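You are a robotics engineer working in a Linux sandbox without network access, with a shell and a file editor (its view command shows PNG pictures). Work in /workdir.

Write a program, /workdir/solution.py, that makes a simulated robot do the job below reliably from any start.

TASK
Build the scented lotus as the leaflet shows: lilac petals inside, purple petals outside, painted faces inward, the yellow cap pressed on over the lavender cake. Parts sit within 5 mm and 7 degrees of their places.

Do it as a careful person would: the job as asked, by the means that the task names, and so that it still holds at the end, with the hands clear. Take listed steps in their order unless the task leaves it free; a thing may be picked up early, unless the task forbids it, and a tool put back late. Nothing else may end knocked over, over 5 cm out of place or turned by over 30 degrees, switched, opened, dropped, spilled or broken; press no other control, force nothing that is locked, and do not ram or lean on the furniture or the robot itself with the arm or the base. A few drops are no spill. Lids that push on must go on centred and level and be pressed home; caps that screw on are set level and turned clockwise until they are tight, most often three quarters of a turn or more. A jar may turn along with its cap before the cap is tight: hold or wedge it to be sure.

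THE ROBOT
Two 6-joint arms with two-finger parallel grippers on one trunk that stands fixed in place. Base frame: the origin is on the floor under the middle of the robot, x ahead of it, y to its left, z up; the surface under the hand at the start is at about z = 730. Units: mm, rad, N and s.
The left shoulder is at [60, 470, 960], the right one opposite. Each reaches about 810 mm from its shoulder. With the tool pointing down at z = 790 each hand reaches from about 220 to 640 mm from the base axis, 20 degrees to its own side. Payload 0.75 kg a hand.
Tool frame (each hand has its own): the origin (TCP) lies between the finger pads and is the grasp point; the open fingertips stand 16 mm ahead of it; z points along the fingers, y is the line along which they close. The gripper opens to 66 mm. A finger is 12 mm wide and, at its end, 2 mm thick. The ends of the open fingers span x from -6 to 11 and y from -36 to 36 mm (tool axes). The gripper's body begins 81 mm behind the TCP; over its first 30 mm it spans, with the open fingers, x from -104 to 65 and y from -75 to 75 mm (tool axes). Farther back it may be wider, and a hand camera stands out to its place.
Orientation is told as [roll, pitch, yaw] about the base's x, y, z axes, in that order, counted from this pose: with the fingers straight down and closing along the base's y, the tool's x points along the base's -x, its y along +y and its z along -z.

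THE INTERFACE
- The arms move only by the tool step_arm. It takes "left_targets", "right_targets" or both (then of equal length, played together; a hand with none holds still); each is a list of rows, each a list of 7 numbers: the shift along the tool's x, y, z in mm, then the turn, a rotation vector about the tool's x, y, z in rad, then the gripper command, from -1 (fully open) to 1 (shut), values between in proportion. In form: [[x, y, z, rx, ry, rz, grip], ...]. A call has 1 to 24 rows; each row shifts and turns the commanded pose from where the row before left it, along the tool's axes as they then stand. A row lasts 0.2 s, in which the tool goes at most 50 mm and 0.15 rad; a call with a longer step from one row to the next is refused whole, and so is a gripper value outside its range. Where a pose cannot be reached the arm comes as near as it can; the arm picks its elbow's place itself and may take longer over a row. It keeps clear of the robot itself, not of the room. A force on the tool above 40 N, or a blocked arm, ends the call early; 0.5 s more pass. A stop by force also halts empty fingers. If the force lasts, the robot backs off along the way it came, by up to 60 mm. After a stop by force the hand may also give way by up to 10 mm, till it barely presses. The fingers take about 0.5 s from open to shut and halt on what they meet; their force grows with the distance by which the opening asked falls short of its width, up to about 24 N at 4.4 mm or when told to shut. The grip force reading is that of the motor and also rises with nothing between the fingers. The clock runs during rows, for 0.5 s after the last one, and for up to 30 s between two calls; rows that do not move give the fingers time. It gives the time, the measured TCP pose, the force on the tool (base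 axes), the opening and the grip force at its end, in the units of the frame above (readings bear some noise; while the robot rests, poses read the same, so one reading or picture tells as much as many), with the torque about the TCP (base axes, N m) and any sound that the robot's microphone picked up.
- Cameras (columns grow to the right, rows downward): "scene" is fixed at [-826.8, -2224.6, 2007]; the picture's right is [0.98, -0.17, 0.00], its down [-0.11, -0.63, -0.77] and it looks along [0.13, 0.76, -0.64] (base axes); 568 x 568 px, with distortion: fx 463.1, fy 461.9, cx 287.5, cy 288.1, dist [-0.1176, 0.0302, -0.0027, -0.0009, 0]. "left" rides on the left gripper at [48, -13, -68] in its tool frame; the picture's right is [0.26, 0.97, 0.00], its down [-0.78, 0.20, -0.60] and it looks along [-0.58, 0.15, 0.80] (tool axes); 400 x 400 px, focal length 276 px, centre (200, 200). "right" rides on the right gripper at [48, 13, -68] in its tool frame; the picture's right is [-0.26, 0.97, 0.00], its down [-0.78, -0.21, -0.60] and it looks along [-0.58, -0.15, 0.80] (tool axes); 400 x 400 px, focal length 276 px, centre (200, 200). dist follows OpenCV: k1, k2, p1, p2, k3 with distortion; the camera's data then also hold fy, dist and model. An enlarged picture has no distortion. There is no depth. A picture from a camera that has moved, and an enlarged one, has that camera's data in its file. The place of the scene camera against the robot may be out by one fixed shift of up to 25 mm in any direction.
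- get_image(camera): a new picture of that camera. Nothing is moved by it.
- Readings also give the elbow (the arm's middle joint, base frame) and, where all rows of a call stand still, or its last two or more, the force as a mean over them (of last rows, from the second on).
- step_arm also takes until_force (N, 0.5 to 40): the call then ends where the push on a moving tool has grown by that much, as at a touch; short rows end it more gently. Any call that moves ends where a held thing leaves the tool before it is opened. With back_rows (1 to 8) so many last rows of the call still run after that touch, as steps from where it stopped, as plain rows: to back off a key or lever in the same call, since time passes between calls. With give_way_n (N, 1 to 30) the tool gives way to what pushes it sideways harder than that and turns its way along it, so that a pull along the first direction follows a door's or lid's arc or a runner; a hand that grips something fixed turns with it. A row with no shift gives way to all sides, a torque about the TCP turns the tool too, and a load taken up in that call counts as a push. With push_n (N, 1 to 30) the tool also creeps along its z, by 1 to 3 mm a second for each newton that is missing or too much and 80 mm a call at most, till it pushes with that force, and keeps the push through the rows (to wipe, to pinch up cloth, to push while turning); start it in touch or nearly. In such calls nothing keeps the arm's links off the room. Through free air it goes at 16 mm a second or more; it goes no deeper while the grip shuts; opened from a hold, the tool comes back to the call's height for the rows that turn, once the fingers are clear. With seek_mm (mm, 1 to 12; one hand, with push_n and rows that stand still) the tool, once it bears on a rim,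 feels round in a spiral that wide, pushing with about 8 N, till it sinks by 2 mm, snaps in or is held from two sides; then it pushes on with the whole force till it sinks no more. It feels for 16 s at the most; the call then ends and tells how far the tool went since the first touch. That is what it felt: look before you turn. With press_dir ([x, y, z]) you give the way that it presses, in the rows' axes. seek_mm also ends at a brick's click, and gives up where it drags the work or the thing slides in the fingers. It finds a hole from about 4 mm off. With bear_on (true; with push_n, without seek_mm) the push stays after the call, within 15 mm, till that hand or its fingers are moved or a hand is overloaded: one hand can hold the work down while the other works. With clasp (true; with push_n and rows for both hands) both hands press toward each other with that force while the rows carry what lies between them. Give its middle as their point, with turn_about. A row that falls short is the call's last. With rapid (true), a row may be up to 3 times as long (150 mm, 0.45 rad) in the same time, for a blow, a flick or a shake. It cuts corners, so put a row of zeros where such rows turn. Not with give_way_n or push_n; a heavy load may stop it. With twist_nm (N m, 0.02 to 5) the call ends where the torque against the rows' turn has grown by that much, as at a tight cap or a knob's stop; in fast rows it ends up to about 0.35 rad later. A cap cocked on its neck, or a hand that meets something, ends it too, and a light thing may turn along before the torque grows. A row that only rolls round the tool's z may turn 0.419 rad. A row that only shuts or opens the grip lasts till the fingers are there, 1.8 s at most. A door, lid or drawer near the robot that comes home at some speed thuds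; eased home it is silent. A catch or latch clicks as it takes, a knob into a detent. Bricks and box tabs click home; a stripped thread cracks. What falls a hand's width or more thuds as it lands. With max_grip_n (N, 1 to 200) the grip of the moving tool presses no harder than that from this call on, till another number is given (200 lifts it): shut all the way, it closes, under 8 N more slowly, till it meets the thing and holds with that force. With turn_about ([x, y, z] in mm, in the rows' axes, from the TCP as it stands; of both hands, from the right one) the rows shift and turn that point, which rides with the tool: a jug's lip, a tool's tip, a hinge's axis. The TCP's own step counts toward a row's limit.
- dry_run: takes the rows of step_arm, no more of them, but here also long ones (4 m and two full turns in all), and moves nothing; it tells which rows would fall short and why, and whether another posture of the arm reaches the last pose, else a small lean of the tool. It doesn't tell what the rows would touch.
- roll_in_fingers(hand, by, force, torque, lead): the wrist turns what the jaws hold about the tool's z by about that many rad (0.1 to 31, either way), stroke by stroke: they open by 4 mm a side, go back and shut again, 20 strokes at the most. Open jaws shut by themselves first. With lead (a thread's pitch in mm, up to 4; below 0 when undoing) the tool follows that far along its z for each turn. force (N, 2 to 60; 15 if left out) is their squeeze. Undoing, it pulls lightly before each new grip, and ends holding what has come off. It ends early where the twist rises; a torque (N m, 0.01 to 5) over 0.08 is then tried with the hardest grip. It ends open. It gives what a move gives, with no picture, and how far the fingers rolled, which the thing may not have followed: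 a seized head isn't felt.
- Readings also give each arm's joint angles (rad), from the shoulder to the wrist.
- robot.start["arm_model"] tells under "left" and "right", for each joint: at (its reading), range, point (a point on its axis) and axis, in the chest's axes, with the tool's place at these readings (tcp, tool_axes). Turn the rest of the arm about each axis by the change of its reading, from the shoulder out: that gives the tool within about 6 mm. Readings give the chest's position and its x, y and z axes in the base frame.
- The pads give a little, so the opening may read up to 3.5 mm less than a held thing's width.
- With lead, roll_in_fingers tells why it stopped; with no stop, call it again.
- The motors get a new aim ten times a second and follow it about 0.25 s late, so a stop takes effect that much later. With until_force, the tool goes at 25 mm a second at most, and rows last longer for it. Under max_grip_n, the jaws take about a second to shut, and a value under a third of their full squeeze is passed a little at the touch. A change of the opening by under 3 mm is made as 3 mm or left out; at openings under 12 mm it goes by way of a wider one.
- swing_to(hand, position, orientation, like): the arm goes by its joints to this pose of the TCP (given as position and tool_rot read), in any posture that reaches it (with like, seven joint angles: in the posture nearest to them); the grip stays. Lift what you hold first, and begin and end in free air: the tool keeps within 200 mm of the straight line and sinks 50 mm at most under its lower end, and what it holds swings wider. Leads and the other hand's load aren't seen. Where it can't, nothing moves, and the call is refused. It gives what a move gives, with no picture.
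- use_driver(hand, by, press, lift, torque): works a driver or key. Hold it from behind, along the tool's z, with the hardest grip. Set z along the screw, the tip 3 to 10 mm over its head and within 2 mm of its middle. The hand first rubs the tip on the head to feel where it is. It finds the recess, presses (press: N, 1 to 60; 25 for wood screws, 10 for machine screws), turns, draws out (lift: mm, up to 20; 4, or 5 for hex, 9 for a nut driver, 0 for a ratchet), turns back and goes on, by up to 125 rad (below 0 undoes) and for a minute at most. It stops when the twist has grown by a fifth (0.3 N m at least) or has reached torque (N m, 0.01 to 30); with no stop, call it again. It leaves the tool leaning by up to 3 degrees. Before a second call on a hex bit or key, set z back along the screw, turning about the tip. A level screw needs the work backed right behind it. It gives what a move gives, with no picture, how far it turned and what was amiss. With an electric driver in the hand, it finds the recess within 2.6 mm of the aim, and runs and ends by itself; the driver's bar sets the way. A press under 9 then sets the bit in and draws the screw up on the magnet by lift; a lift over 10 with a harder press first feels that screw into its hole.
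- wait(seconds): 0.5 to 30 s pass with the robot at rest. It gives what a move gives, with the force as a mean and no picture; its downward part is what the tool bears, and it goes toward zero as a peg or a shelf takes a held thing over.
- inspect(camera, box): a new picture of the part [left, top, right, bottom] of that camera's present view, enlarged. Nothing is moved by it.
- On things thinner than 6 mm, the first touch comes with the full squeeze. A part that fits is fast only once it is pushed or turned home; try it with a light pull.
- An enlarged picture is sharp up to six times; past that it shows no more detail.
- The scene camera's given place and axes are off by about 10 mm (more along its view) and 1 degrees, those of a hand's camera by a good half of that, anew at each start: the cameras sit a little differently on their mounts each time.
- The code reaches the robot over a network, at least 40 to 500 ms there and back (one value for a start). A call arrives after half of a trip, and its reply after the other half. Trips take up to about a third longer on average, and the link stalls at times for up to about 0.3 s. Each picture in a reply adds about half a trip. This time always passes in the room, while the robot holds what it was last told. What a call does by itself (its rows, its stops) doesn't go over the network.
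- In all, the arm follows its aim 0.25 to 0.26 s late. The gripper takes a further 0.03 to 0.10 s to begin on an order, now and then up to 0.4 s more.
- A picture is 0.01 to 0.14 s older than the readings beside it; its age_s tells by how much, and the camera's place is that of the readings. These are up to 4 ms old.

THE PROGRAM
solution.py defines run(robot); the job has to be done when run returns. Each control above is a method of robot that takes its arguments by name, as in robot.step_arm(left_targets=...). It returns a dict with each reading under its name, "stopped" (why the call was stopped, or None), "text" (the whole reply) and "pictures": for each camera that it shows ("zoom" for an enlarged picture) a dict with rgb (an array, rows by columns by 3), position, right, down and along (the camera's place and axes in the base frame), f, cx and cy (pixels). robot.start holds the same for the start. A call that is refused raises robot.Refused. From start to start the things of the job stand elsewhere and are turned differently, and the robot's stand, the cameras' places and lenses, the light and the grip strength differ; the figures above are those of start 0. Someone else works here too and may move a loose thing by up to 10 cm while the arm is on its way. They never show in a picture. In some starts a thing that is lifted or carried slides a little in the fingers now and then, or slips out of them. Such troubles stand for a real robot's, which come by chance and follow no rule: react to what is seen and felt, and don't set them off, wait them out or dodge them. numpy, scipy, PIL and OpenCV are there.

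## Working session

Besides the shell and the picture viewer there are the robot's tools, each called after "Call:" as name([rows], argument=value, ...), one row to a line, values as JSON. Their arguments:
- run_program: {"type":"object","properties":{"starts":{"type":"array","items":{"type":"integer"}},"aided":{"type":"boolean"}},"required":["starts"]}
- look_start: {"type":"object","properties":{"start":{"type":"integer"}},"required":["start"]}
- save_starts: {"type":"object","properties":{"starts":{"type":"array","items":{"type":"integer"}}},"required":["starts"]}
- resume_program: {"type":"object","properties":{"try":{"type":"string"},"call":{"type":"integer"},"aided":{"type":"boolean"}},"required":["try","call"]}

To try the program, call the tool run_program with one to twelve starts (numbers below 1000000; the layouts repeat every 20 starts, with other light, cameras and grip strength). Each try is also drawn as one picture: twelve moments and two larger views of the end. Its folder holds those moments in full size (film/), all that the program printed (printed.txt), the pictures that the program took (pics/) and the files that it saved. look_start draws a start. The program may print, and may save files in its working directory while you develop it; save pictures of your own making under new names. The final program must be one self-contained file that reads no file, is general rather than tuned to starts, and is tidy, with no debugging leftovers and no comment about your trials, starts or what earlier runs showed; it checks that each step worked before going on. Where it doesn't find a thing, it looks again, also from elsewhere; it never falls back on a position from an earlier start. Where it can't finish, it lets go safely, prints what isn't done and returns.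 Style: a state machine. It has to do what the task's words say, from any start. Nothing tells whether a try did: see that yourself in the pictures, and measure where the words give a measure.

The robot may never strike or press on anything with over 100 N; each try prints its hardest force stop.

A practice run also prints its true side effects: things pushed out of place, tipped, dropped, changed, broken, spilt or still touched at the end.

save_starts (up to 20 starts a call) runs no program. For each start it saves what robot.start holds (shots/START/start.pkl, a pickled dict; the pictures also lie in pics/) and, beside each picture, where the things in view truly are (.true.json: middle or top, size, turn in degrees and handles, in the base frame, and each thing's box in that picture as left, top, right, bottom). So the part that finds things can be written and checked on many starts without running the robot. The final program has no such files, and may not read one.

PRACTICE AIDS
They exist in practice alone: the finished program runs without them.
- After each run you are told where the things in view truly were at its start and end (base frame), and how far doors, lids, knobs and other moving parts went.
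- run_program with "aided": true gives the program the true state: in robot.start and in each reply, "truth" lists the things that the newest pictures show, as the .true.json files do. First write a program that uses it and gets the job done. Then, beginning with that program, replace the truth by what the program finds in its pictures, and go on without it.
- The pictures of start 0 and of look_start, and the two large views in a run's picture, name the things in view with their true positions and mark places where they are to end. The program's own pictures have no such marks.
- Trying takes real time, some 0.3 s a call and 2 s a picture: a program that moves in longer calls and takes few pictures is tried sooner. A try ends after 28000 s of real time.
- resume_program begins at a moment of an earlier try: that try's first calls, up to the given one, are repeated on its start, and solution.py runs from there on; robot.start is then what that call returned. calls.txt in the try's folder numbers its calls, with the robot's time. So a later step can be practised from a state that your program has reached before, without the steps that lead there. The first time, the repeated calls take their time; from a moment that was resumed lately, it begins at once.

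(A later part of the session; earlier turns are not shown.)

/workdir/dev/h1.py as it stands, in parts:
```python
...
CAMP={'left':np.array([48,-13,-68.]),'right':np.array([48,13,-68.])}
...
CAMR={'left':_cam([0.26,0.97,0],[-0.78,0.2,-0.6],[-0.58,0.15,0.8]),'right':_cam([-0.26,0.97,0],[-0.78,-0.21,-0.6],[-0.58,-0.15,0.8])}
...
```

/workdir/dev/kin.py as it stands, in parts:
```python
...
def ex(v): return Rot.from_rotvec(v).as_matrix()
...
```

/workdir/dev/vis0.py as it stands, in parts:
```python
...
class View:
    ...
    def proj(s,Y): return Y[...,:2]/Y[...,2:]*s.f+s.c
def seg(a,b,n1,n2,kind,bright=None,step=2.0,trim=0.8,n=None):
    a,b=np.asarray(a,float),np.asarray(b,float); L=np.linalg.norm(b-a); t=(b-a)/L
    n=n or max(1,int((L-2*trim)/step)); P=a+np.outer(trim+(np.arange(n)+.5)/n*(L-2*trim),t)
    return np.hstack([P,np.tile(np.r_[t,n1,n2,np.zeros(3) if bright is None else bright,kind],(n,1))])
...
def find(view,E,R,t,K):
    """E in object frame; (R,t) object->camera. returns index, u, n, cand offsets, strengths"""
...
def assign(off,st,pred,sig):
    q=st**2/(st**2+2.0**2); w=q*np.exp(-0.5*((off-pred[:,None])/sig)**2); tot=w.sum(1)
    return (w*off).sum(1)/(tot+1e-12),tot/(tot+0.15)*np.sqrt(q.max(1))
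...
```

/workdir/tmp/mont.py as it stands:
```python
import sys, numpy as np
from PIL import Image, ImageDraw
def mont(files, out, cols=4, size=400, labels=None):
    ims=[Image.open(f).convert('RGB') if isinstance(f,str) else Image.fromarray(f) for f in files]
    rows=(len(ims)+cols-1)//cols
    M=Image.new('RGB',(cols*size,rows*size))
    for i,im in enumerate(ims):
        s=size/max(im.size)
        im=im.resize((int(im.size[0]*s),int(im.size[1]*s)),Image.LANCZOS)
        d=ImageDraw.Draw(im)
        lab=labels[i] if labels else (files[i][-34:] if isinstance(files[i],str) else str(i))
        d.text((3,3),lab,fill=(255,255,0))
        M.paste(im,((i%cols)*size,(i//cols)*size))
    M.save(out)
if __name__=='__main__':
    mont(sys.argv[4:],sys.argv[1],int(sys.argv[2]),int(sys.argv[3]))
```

View /workdir/tmp/m.png

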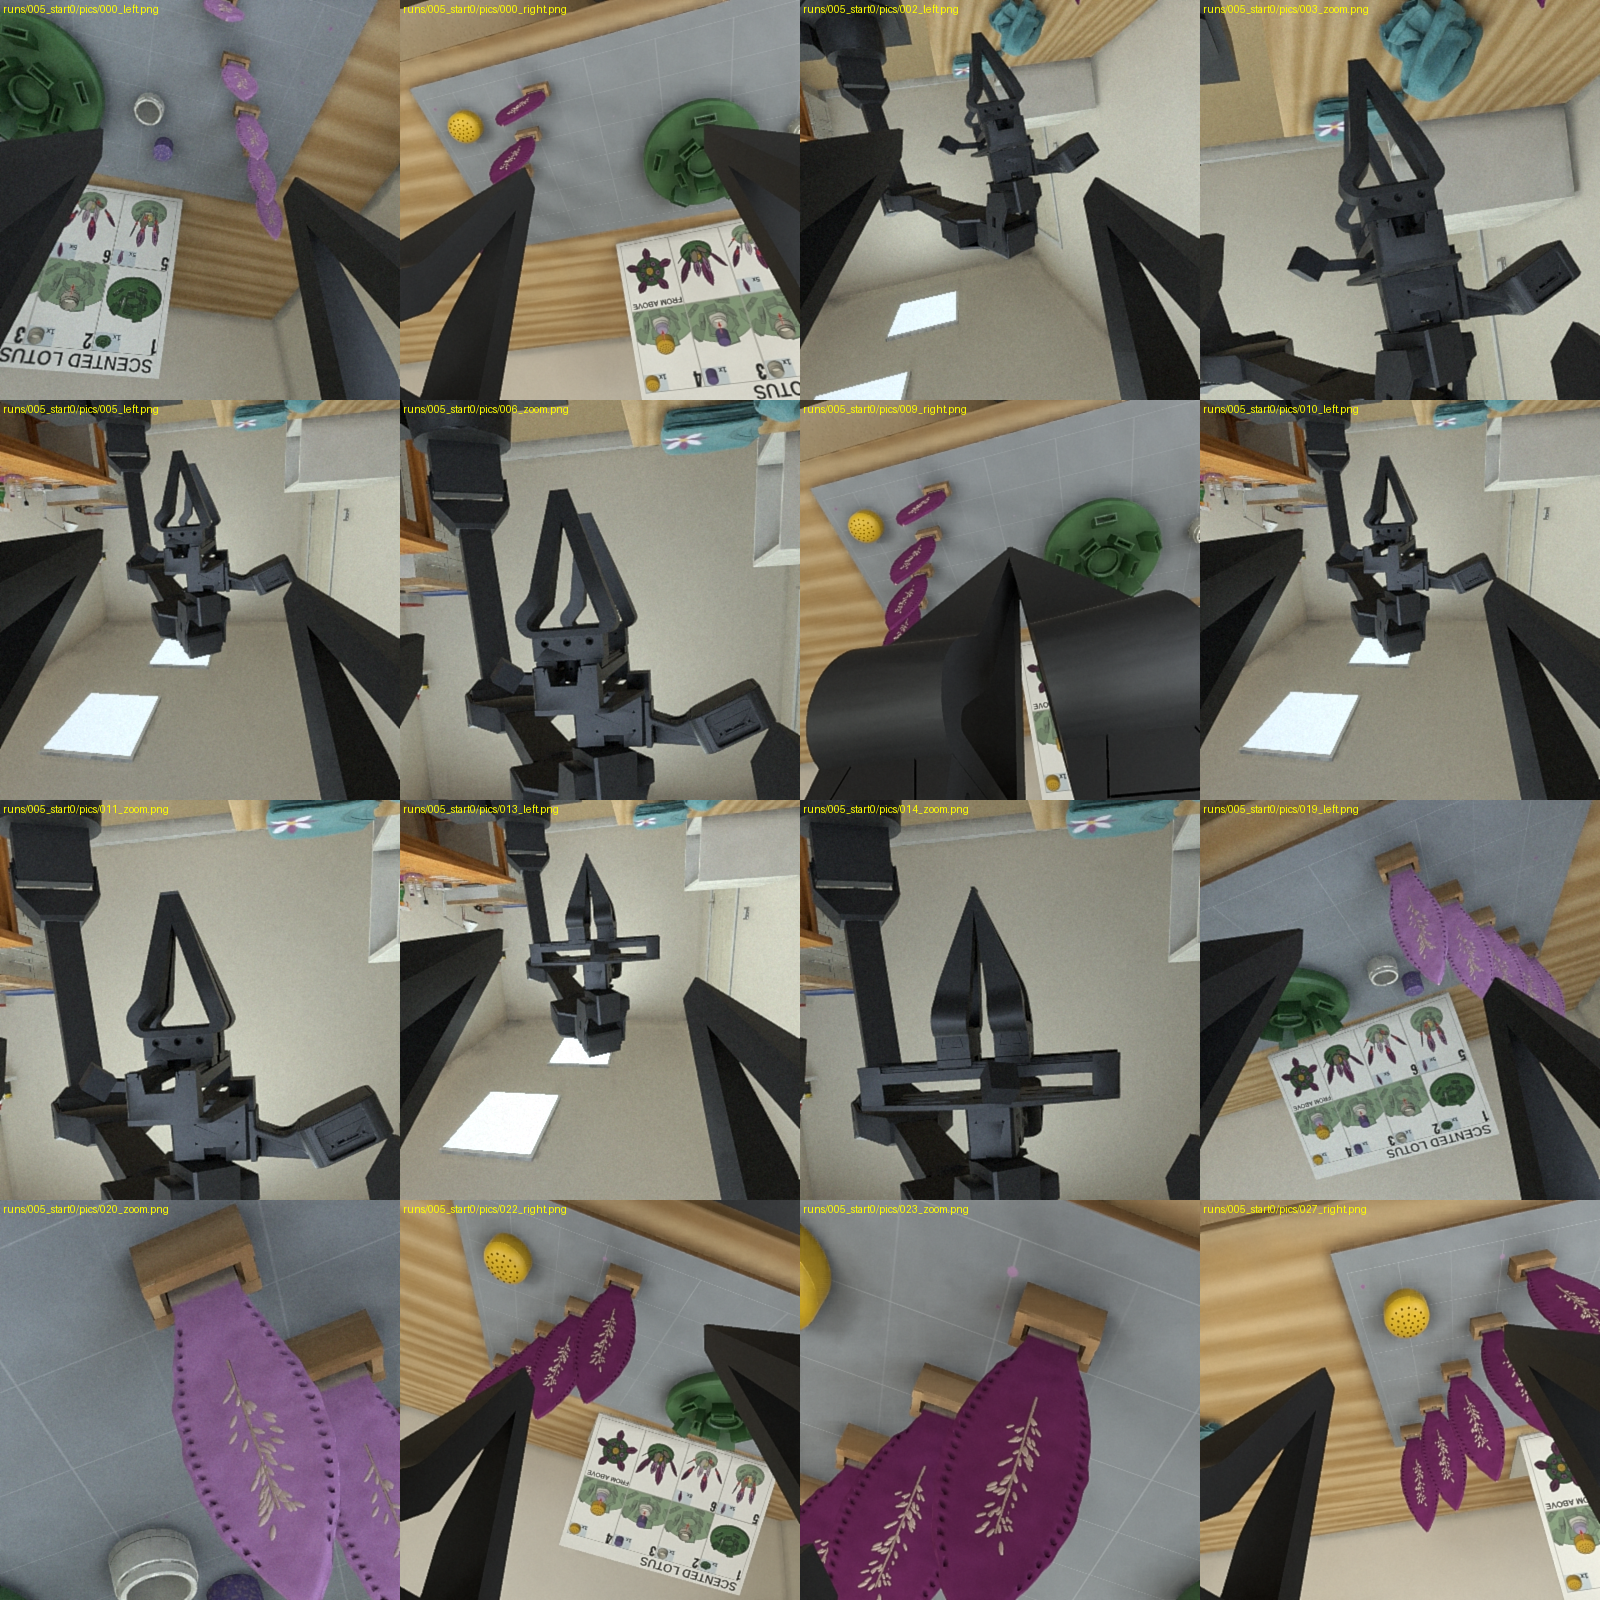

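View /workdir/tmp/m2.png

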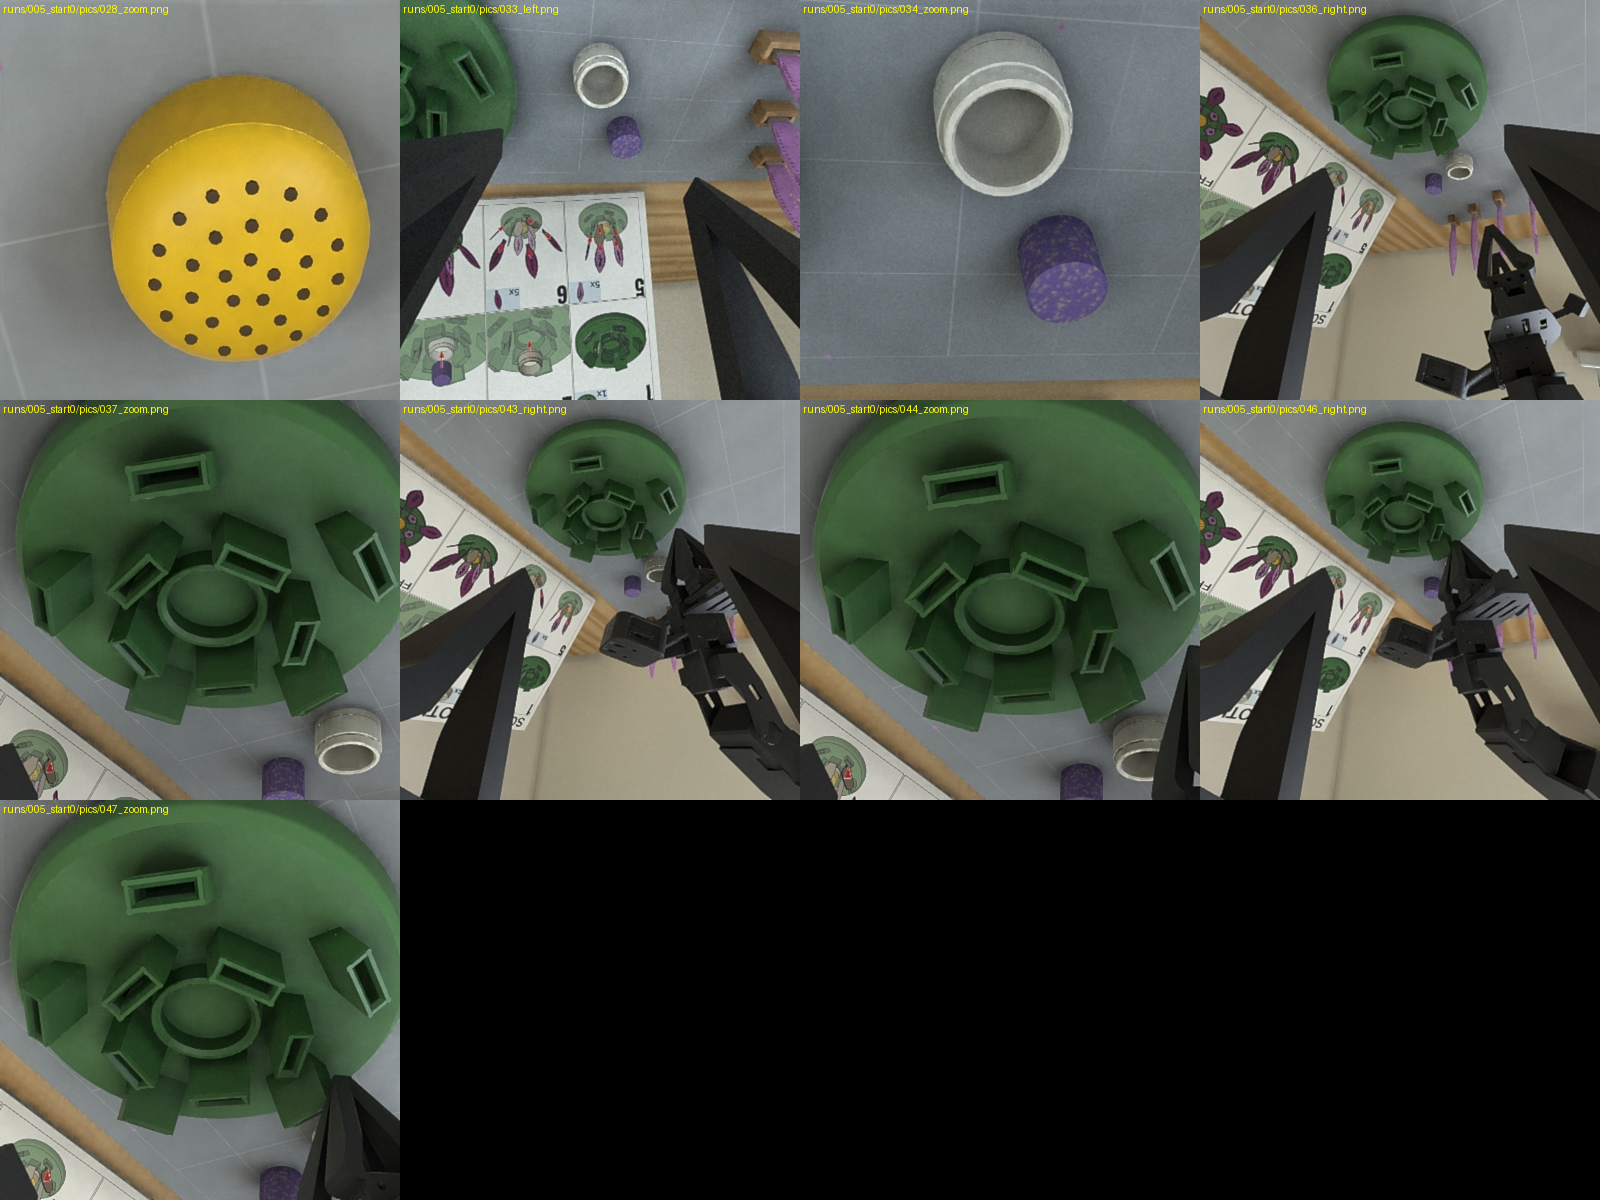

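```bash
cd /workdir; P=runs/007_start0/pics; python3 tmp/mont.py tmp/m.png 4 400 $P/005_left.png $P/006_zoom.png $P/009_zoom.png $P/012_zoom.png $P/015_left.png $P/016_zoom.png $P/019_zoom.png $P/022_zoom.png $P/080_right.png $P/081_zoom.png $P/088_zoom.png $P/094_zoom.png; python3 - <<'E'
import json
d=json.load(open('/workdir/shots/0/pics/000_left.true.json'))
d=d if isinstance(d,list) else d.get('things',d)
for x in d[:8]: print(x)
E
```

```text
{'name': 'scent cup', 'centre': [455.0, 189.0, 752.0], 'size': [42.0, 42.0, 26.0], 'yaw': 164.0, 'tilt': 0, 'foot_top_z': [739.0, 765.0], 'box': [134, 92, 164, 125]}
{'name': 'lavender cake', 'centre': [514.0, 219.0, 754.0], 'size': [30.0, 30.0, 30.0], 'yaw': 73.0, 'tilt': 0, 'foot_top_z': [739.0, 769.0], 'box': [153, 137, 173, 162]}
{'name': 'lilac petal', 'centre': [308.0, 255.0, 810.0], 'size': [43.0, 4.0, 134.0], 'yaw': -90.0, 'tilt': 2, 'foot_top_z': [743.0, 877.0], 'box': [203, 0, 245, 22]}
{'name': 'lilac petal', 'centre': [368.0, 292.0, 810.0], 'size': [43.0, 4.0, 134.0], 'yaw': -90.0, 'tilt': 2, 'foot_top_z': [743.0, 877.0], 'box': [222, 59, 258, 102]}
{'name': 'lilac petal', 'centre': [428.0, 329.0, 810.0], 'size': [43.0, 4.0, 134.0], 'yaw': -90.0, 'tilt': 2, 'foot_top_z': [743.0, 877.0], 'box': [236, 110, 268, 160]}
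{'name': 'lilac petal', 'centre': [488.0, 366.0, 810.0], 'size': [43.0, 4.0, 134.0], 'yaw': -90.0, 'tilt': 2, 'foot_top_z': [743.0, 877.0], 'box': [247, 153, 276, 205]}
{'name': 'lilac petal', 'centre': [548.0, 403.0, 810.0], 'size': [43.0, 4.0, 134.0], 'yaw': -90.0, 'tilt': 2, 'foot_top_z': [743.0, 877.0], 'box': [256, 194, 283, 240]}
{'name': 'purple petal', 'centre': [301.0, -195.0, 825.0], 'size': [54.0, 4.0, 164.0], 'yaw': -90.0, 'tilt': 3, 'foot_top_z': [743.0, 907.0]}
```

View /workdir/tmp/m.png

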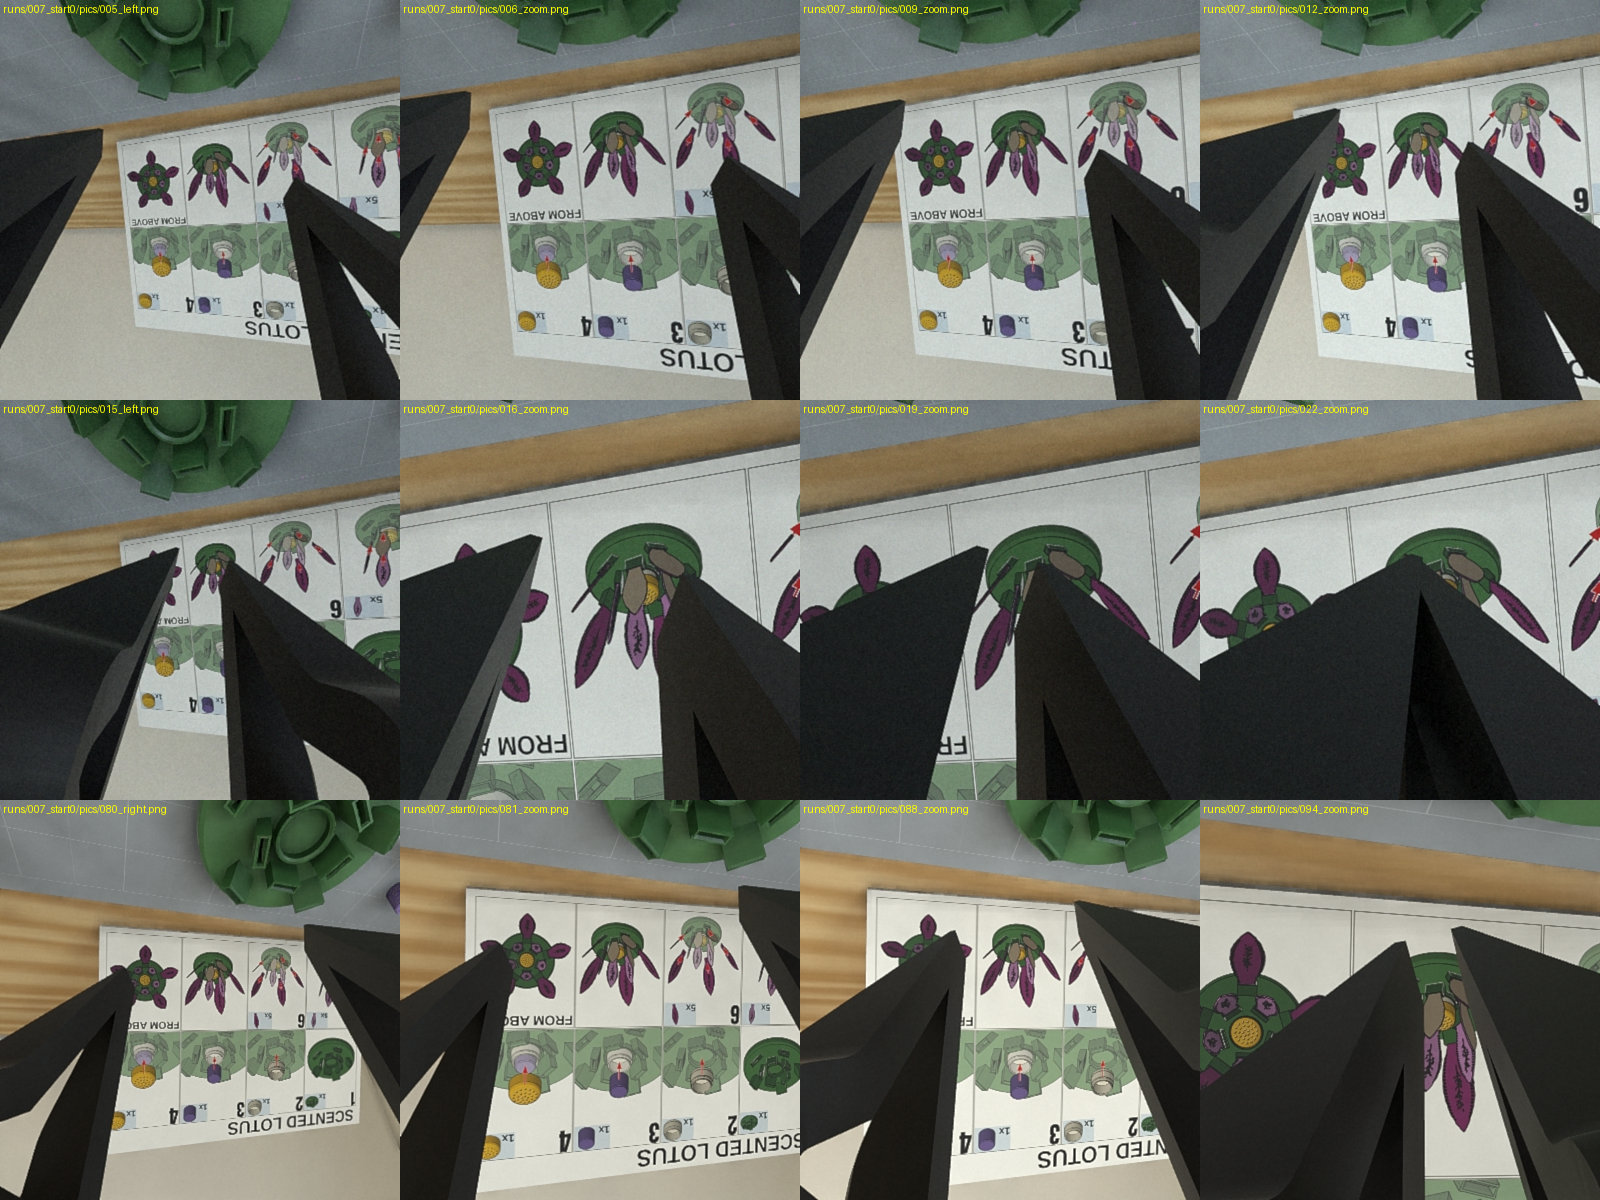

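```bash
cd /workdir; cat > tmp/fing.py <<'E'
import pickle,numpy as np,sys,cv2
sys.path.insert(0,'dev'); sys.path.insert(0,'tmp')
from kin import *
from vis0 import *
exec(open('dev/h1.py').read().split('class Bot')[0])
from scipy.optimize import least_squares
from mont import mont
np.set_printoptions(precision=2,suppress=True,linewidth=200)
L=pickle.load(open('runs/007_start0/log.pkl','rb'))
D=[];last=None;h=None
for tag,r in L:
    if 'left_position' in r: last=r
    if tag=='img': h=list(r['pictures'])[0]; D.append((h,last[h+'_grip_width'],View(r['pictures'][h])))
    if tag=='zoom': D.append((h,last[h+'_grip_width'],View(r['pictures']['zoom'])))
print([(h,w) for h,w,v in D])
D=[d for d in D if d[1]>3]
def model(p,w):
    E=[]
    for s in (1,-1):
        S=np.array([1,s,1]); o=np.array([0,s*w/2,0])
        A=np.array([p[0],p[1],p[2]]); B=np.array([p[3],p[1],p[2]]); C=np.array([p[0],p[4],p[2]])
        a=np.array([p[5],p[6],-1]); c=np.array([p[7],p[8],-1])
        Z=np.zeros(3)
        E+=[seg(C*S+o,(C+a*38)*S+o,Z,Z,0,S*[0,1,1],n=20),seg(A*S+o,B*S+o,Z,Z,1,[0,0,1],n=6),seg(B*S+o,(B+c*38)*S+o,Z,Z,2,S*[0,-1,0],n=16),seg(A*S+o,C*S+o,Z,Z,3,[0,0,1],n=2,trim=0.5)]
    return np.vstack(E)
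def cam(h,x):
    C=CAMR[h]@ex(x[3:]); c=CAMP[h]+x[:3]; return C.T,-C.T@c
p=np.array([9,0,16,-4,2,0.3,0.4,-0.3,0.05]); X={'left':np.zeros(6),'right':np.zeros(6)}
def vis(E,h,w,R,t):
    eye=-R.T@t; s=np.sign(E[:,1]); inner=(E[:,1]-eye[1])*s
    return np.where((E[:,15]==1)|(E[:,15]==2),(inner>6)&(w>8),True)
def show():
    ims=[]
    for h,w,v in D[1::2]:
        R,t=cam(h,X[h]); E=model(p,w); E=E[vis(E,h,w,R,t)]
        im=cv2.resize(np.clip(v.rgb*1.8,0,255).astype(np.uint8),None,fx=2,fy=2)
        for u in (v.proj(E[:,:3]@R.T+t)+.5)*2-.5: cv2.circle(im,tuple((u*16).astype(int)),30,(255,0,0),-1,cv2.LINE_AA,4)
        ims.append(im)
    mont(ims,'tmp/m.png',4,400)
if __name__=='__main__':
  for sig in [4,3,2,1.5,1,.7,.5,.3,.2,.2]:
    obs=[]
    for h,w,v in D:
        R,t=cam(h,X[h]); E=model(p,w); k=np.nonzero(vis(E,h,w,R,t))[0]; s=max(sig*v.f/90,0.7)
        i,u,n,off,st=find(v,E[k],R,t,int(2.5*s+2)); st=np.where(st>4,st,0); y,wt=assign(off,st,np.zeros(len(i)),s)
        obs.append((h,w,v,k[i],u+n*y[:,None],n,wt))
    def res(x):
        out=[]
        for h,w,v,k,u,n,wt in obs:
            R,t=cam(h,x[9:15] if h=='left' else x[15:21])
            out.append(((v.proj(model(x[:9],w)[k,:3]@R.T+t)-u)*n).sum(1)*np.sqrt(wt)*276/v.f)
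        return np.r_[np.concatenate(out),x[9:]/np.tile([3]*3+[.01]*3,2)*.5,(x[2]-16)*3]
    r=least_squares(res,np.r_[p,X['left'],X['right']],loss='soft_l1',f_scale=max(sig,.3)); p=r.x[:9]; X={'left':r.x[9:15],'right':r.x[15:]}
    print(sig,np.median(np.abs(r.fun)).round(3),p,X['left']*[1,1,1,57,57,57],X['right']*[1,1,1,57,57,57])
  show()
E
python3 tmp/fing.py
```

```text
[('left', 65.9), ('left', 65.9), ('left', 50.0), ('left', 50.0), ('left', 33.1), ('left', 33.1), ('left', 16.9), ('left', 16.9), ('left', 6.1), ('left', 6.1), ('left', 0.0), ('left', 0.0), ('right', 65.9), ('right', 65.9), ('right', 50.0), ('right', 50.0), ('right', 33.1), ('right', 33.1), ('right', 15.8), ('right', 15.8), ('right', 6.1), ('right', 6.1), ('right', 0.0), ('right', 0.0)]
4 2.802 [ -7.09  -1.56  15.94 -21.2    2.27   0.39   0.8   -0.09   0.14] [ -0.64   2.64  13.04 -11.77  -3.36  -0.99] [  0.64   2.07   6.71 -10.58  -0.17   1.09]
3 2.074 [ 4.38 -1.41 16.01 -8.01  3.85  0.07  1.08 -0.26  0.14] [ 0.43  3.25  3.28 -2.78 -1.67  0.5 ] [-0.44  1.76 -8.91 -0.03 -2.76 -1.8 ]
2 1.571 [ 6.23 -1.11 16.02 -5.66  3.96 -0.1   1.49 -0.33  0.15] [ 1.49  3.    3.07 -2.06 -1.31  0.67] [ -1.48   1.92 -12.24   2.16  -3.45  -2.39]
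1.5 1.249 [ 7.65 -1.13 16.01 -3.47  2.84 -0.23  1.93 -0.44  0.18] [ 0.71  1.48  3.27 -0.73 -0.19  0.78] [ -0.71   3.31 -10.84   1.95  -4.38  -2.5 ]
1 1.074 [ 7.01 -0.77 16.01 -3.18  0.47 -0.31  2.36 -0.48  0.16] [-1.32  1.66  2.2   0.6  -0.24  0.74] [ 1.32  3.58 -7.56 -0.23 -4.45 -2.01]
0.7 0.684 [ 5.19 -0.43 16.   -4.45 -0.31 -0.21  2.09 -0.42  0.12] [-3.18  1.17  1.72  0.72 -0.03  0.2 ] [ 3.18  1.26 -4.71 -2.5  -2.89 -1.18]
0.5 0.299 [ 4.44 -0.19 16.   -5.32 -0.03 -0.2   1.99 -0.36  0.1 ] [-3.32  0.66  1.61  0.36  0.15 -0.27] [ 3.32 -1.35 -4.2  -2.74 -1.44 -0.71]
0.3 0.152 [ 4.79 -0.13 16.   -5.07  0.36 -0.3   2.2  -0.36  0.1 ] [-2.75  0.25  1.71  0.16  0.32 -0.44] [ 2.75 -2.75 -4.86 -1.96 -0.83 -0.66]
0.2 0.119 [ 5.57 -0.09 16.   -4.31  0.35 -0.28  2.08 -0.36  0.1 ] [-1.85  0.16  1.68  0.08  0.35 -0.44] [ 1.85 -3.79 -6.1  -0.72 -0.54 -0.63]
0.2 0.089 [ 5.84 -0.1  16.   -4.06  0.53 -0.21  1.82 -0.36  0.1 ] [-1.17  0.05  2.03 -0.24  0.35 -0.47] [ 1.17 -4.53 -6.77 -0.   -0.3  -0.58]
```

View /workdir/tmp/m.png

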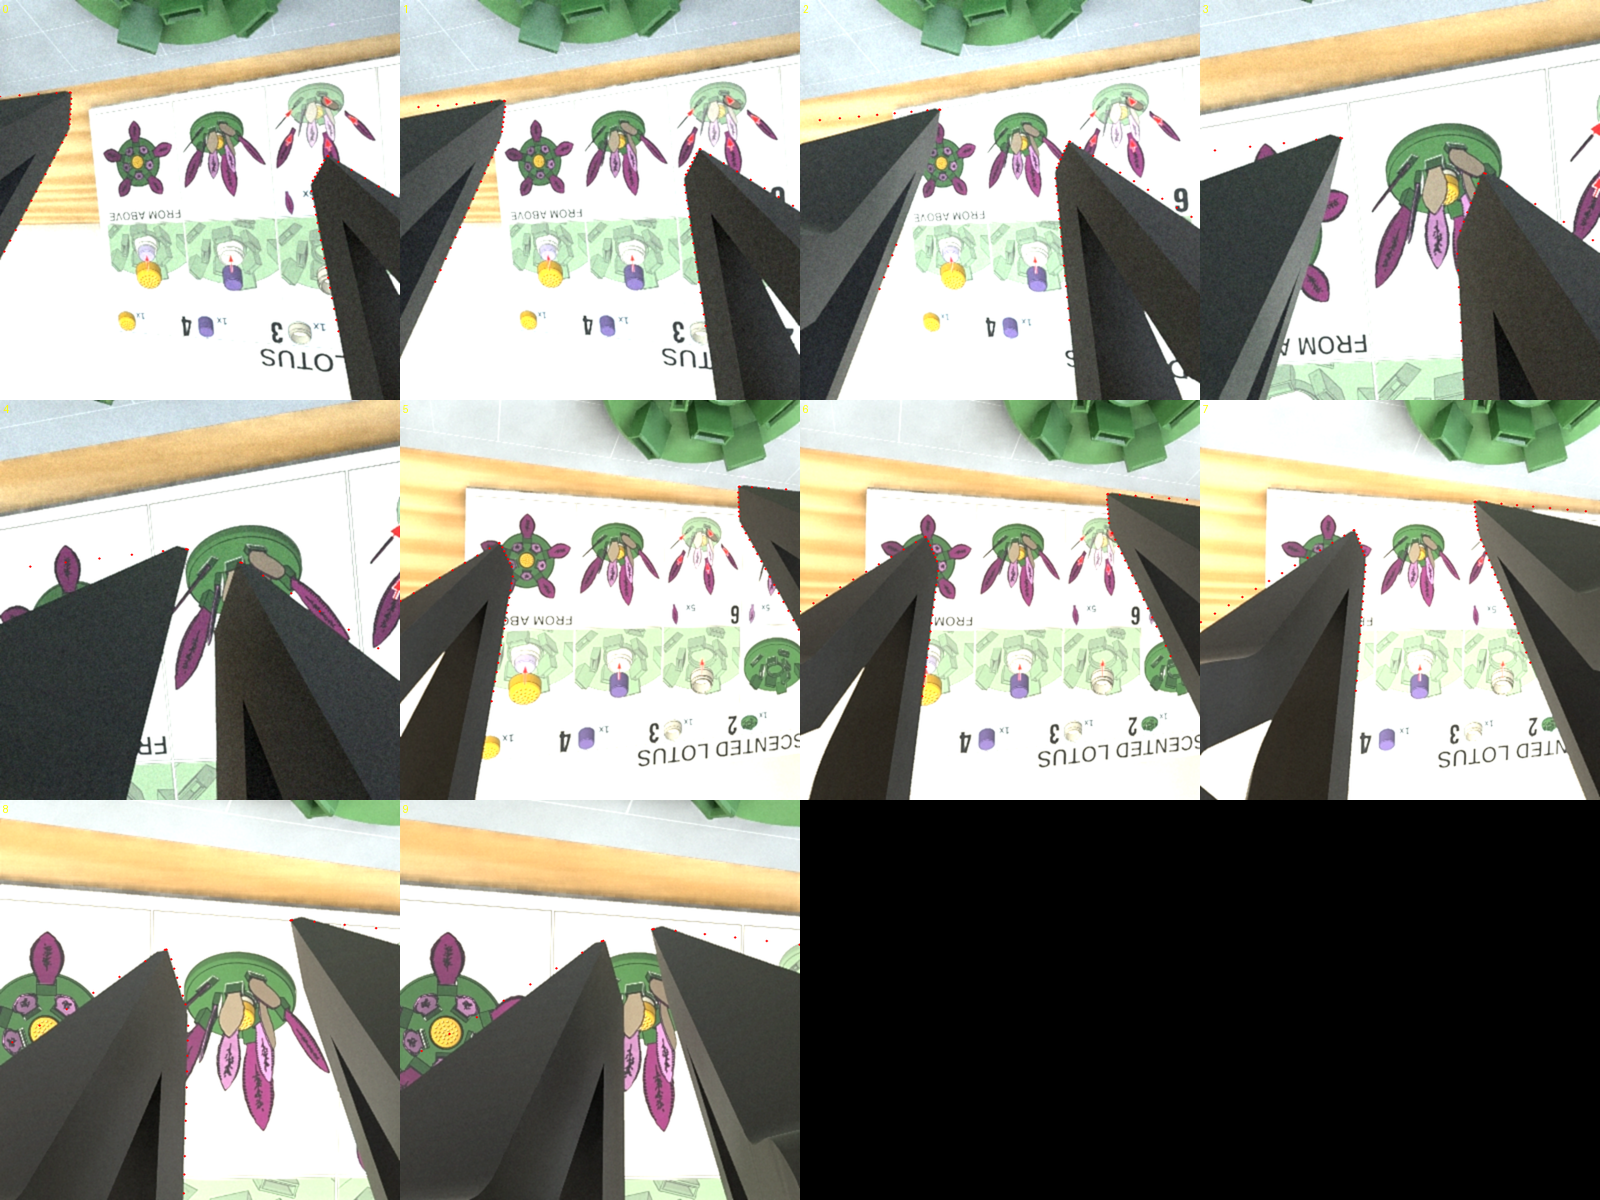

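```bash
cd /workdir; sed -i "s/^p=np.array(\[9,0,16.*/p=np.array([6,0,16,-4,1.5,0.36,0.55,-0.36,0.1]); X={'left':np.array([-1,0,2,0,0,0.]),'right':np.array([1,-4,-6,0,0,0.])}/; s/for sig in \[4,3,2,1.5,1,.7,.5,.3,.2,.2\]/for sig in [2,1.5,1,1,.7,.7,.5,.5,.3,.3,.2,.2,.2]/" tmp/fing.py; python3 tmp/fing.py
```

```text
[('left', 65.9), ('left', 65.9), ('left', 50.0), ('left', 50.0), ('left', 33.1), ('left', 33.1), ('left', 16.9), ('left', 16.9), ('left', 6.1), ('left', 6.1), ('left', 0.0), ('left', 0.0), ('right', 65.9), ('right', 65.9), ('right', 50.0), ('right', 50.0), ('right', 33.1), ('right', 33.1), ('right', 15.8), ('right', 15.8), ('right', 6.1), ('right', 6.1), ('right', 0.0), ('right', 0.0)]
2 1.365 [ 7.38 -0.72 16.01 -2.72 -1.66  0.22  1.23 -0.49  0.17] [-0.81 -1.71  3.48 -0.28  1.5   0.35] [ 0.81 -1.62 -6.65  0.42 -1.87 -1.12]
1.5 0.986 [ 5.28 -0.31 16.01 -4.76 -0.06  0.15  1.61 -0.43  0.14] [-0.57  0.22  2.85 -0.91  0.2   0.04] [ 0.57 -3.35 -7.89  0.2  -1.01 -1.27]
1 0.55 [ 5.78 -0.25 16.01 -4.15 -2.59  0.06  2.12 -0.39  0.12] [-1.05  0.51  2.31 -0.32  0.11 -0.2 ] [ 1.05 -4.83 -7.52  0.18 -0.21 -1.09]
1 0.432 [ 5.58 -0.25 16.01 -4.26 -1.71 -0.4   4.39 -0.38  0.11] [-0.93  0.58  2.58 -0.52  0.02 -0.25] [ 0.93 -5.58 -7.37  0.24  0.2  -1.11]
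0.7 0.174 [ 5.65 -0.23 16.   -4.01 -0.35 -0.5   4.79 -0.38  0.11] [-1.22  0.18  2.34 -0.26  0.3  -0.33] [ 1.22 -5.07 -6.67  0.01 -0.02 -0.83]
0.7 0.175 [ 5.85 -0.2  16.   -3.96 -2.79 -0.44  4.62 -0.37  0.1 ] [-1.11  0.07  2.28 -0.31  0.35 -0.41] [ 1.11 -4.32 -6.74  0.05 -0.45 -0.61]
0.5 0.111 [ 5.59 -0.19 16.   -4.01  1.12 -2.71 16.01 -0.38  0.11] [-1.15  0.09  2.36 -0.31  0.33 -0.36] [ 1.15 -4.81 -6.62  0.01 -0.17 -0.74]
0.5 0.103 [ 5.98 -0.15 16.   -3.92 -2.85 -4.31 25.05 -0.37  0.1 ] [-1.11 -0.11  2.2  -0.27  0.45 -0.48] [ 1.11 -4.39 -6.82  0.08 -0.41 -0.59]
0.3 0.064 [  5.59  -0.12  16.    -4.05   1.05 -10.94  59.08  -0.37   0.1 ] [-1.16  0.14  2.13 -0.22  0.31 -0.39] [ 1.15 -4.55 -6.79 -0.02 -0.29 -0.6 ]
0.3 0.075 [   5.9    -0.11   16.     -3.99   66.97   55.92 -360.89   -0.36    0.1 ] [-1.13  0.01  2.07 -0.23  0.38 -0.46] [ 1.13 -4.47 -6.85  0.05 -0.35 -0.57]
0.2 0.062 [   6.     -0.1    16.     -4.06  106.92  187.8  -441.37   -0.36    0.1 ] [-1.13  0.16  2.05 -0.21  0.29 -0.41] [ 1.13 -4.49 -6.86  0.   -0.32 -0.56]Traceback (most recent call last):
  File "/workdir/tmp/fing.py", line 45, in <module>
    i,u,n,off,st=find(v,E[k],R,t,int(2.5*s+2)); st=np.where(st>4,st,0); y,wt=assign(off,st,np.zeros(len(i)),s)
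    ^^^^^^^^^^^^
TypeError: cannot unpack non-iterable NoneType object
```

View /workdir/tmp/m.png

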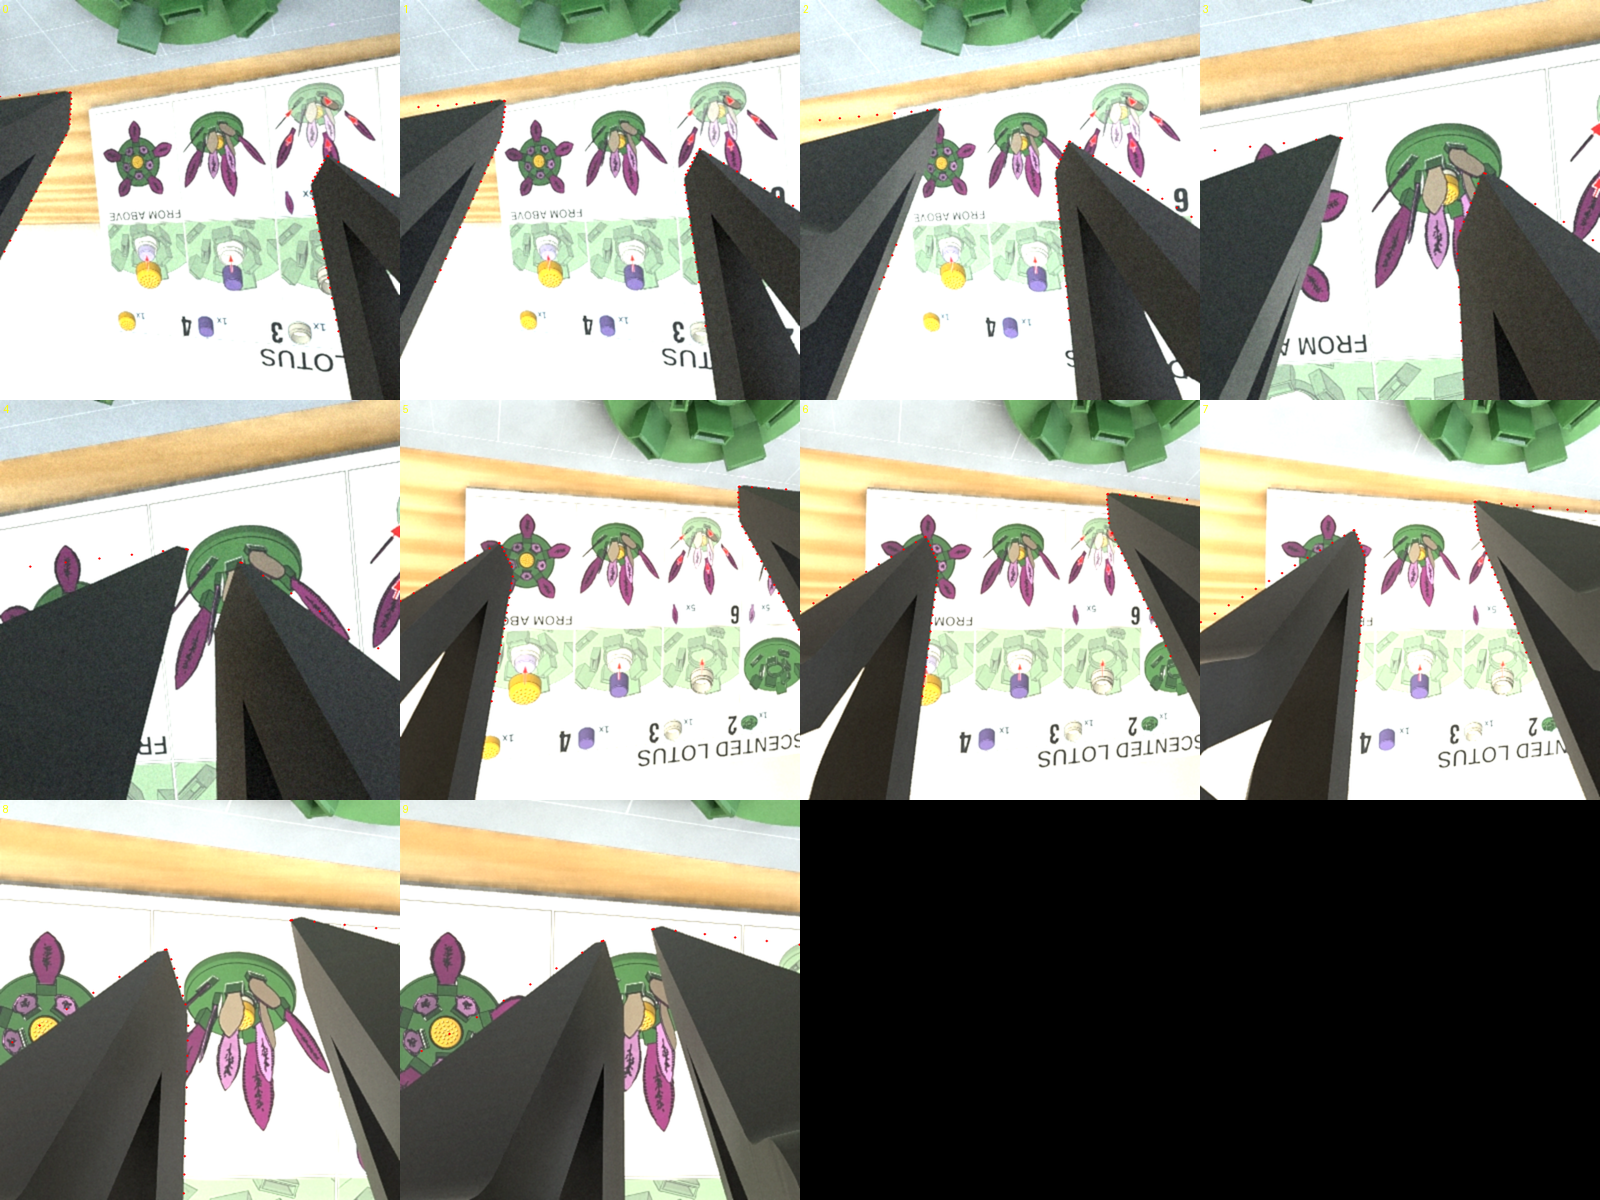

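```bash
cd /workdir; sed -i "s/c=np.array(\[p\[7\],p\[8\],-1\])/c=np.array([p[7],p[8],-1]); a\/=np.linalg.norm(a); c\/=np.linalg.norm(c)/" tmp/fing.py; python3 tmp/fing.py | tail -4
```

```text
0.3 0.198 [ 5.90e+00 -2.36e-01  1.60e+01 -4.03e+00  5.41e-01 -4.08e+07  1.20e+08 -3.88e-01  1.11e-01] [-1.12  0.85  2.55 -0.22 -0.11 -0.09] [ 1.12 -4.72 -6.2  -0.12 -0.19 -0.68]
0.2 0.165 [       5.81       -0.21       16.         -4.14        0.55 -8911035.05 26270190.31       -0.38        0.11] [-1.07  0.79  2.53 -0.32 -0.1  -0.14] [ 1.07 -4.74 -6.31 -0.1  -0.17 -0.68]
0.2 0.158 [        5.79        -0.19        16.          -4.16         0.57 -24459890.78  72258440.66        -0.38         0.11] [-1.06  0.73  2.49 -0.34 -0.07 -0.17] [ 1.06 -4.75 -6.37 -0.08 -0.17 -0.67]
0.2 0.155 [ 5.77e+00 -1.90e-01  1.60e+01 -4.18e+00  5.62e-01 -4.88e+07  1.45e+08 -3.80e-01  1.08e-01] [-1.05  0.67  2.51 -0.38 -0.04 -0.2 ] [ 1.05 -4.74 -6.37 -0.09 -0.17 -0.66]
```

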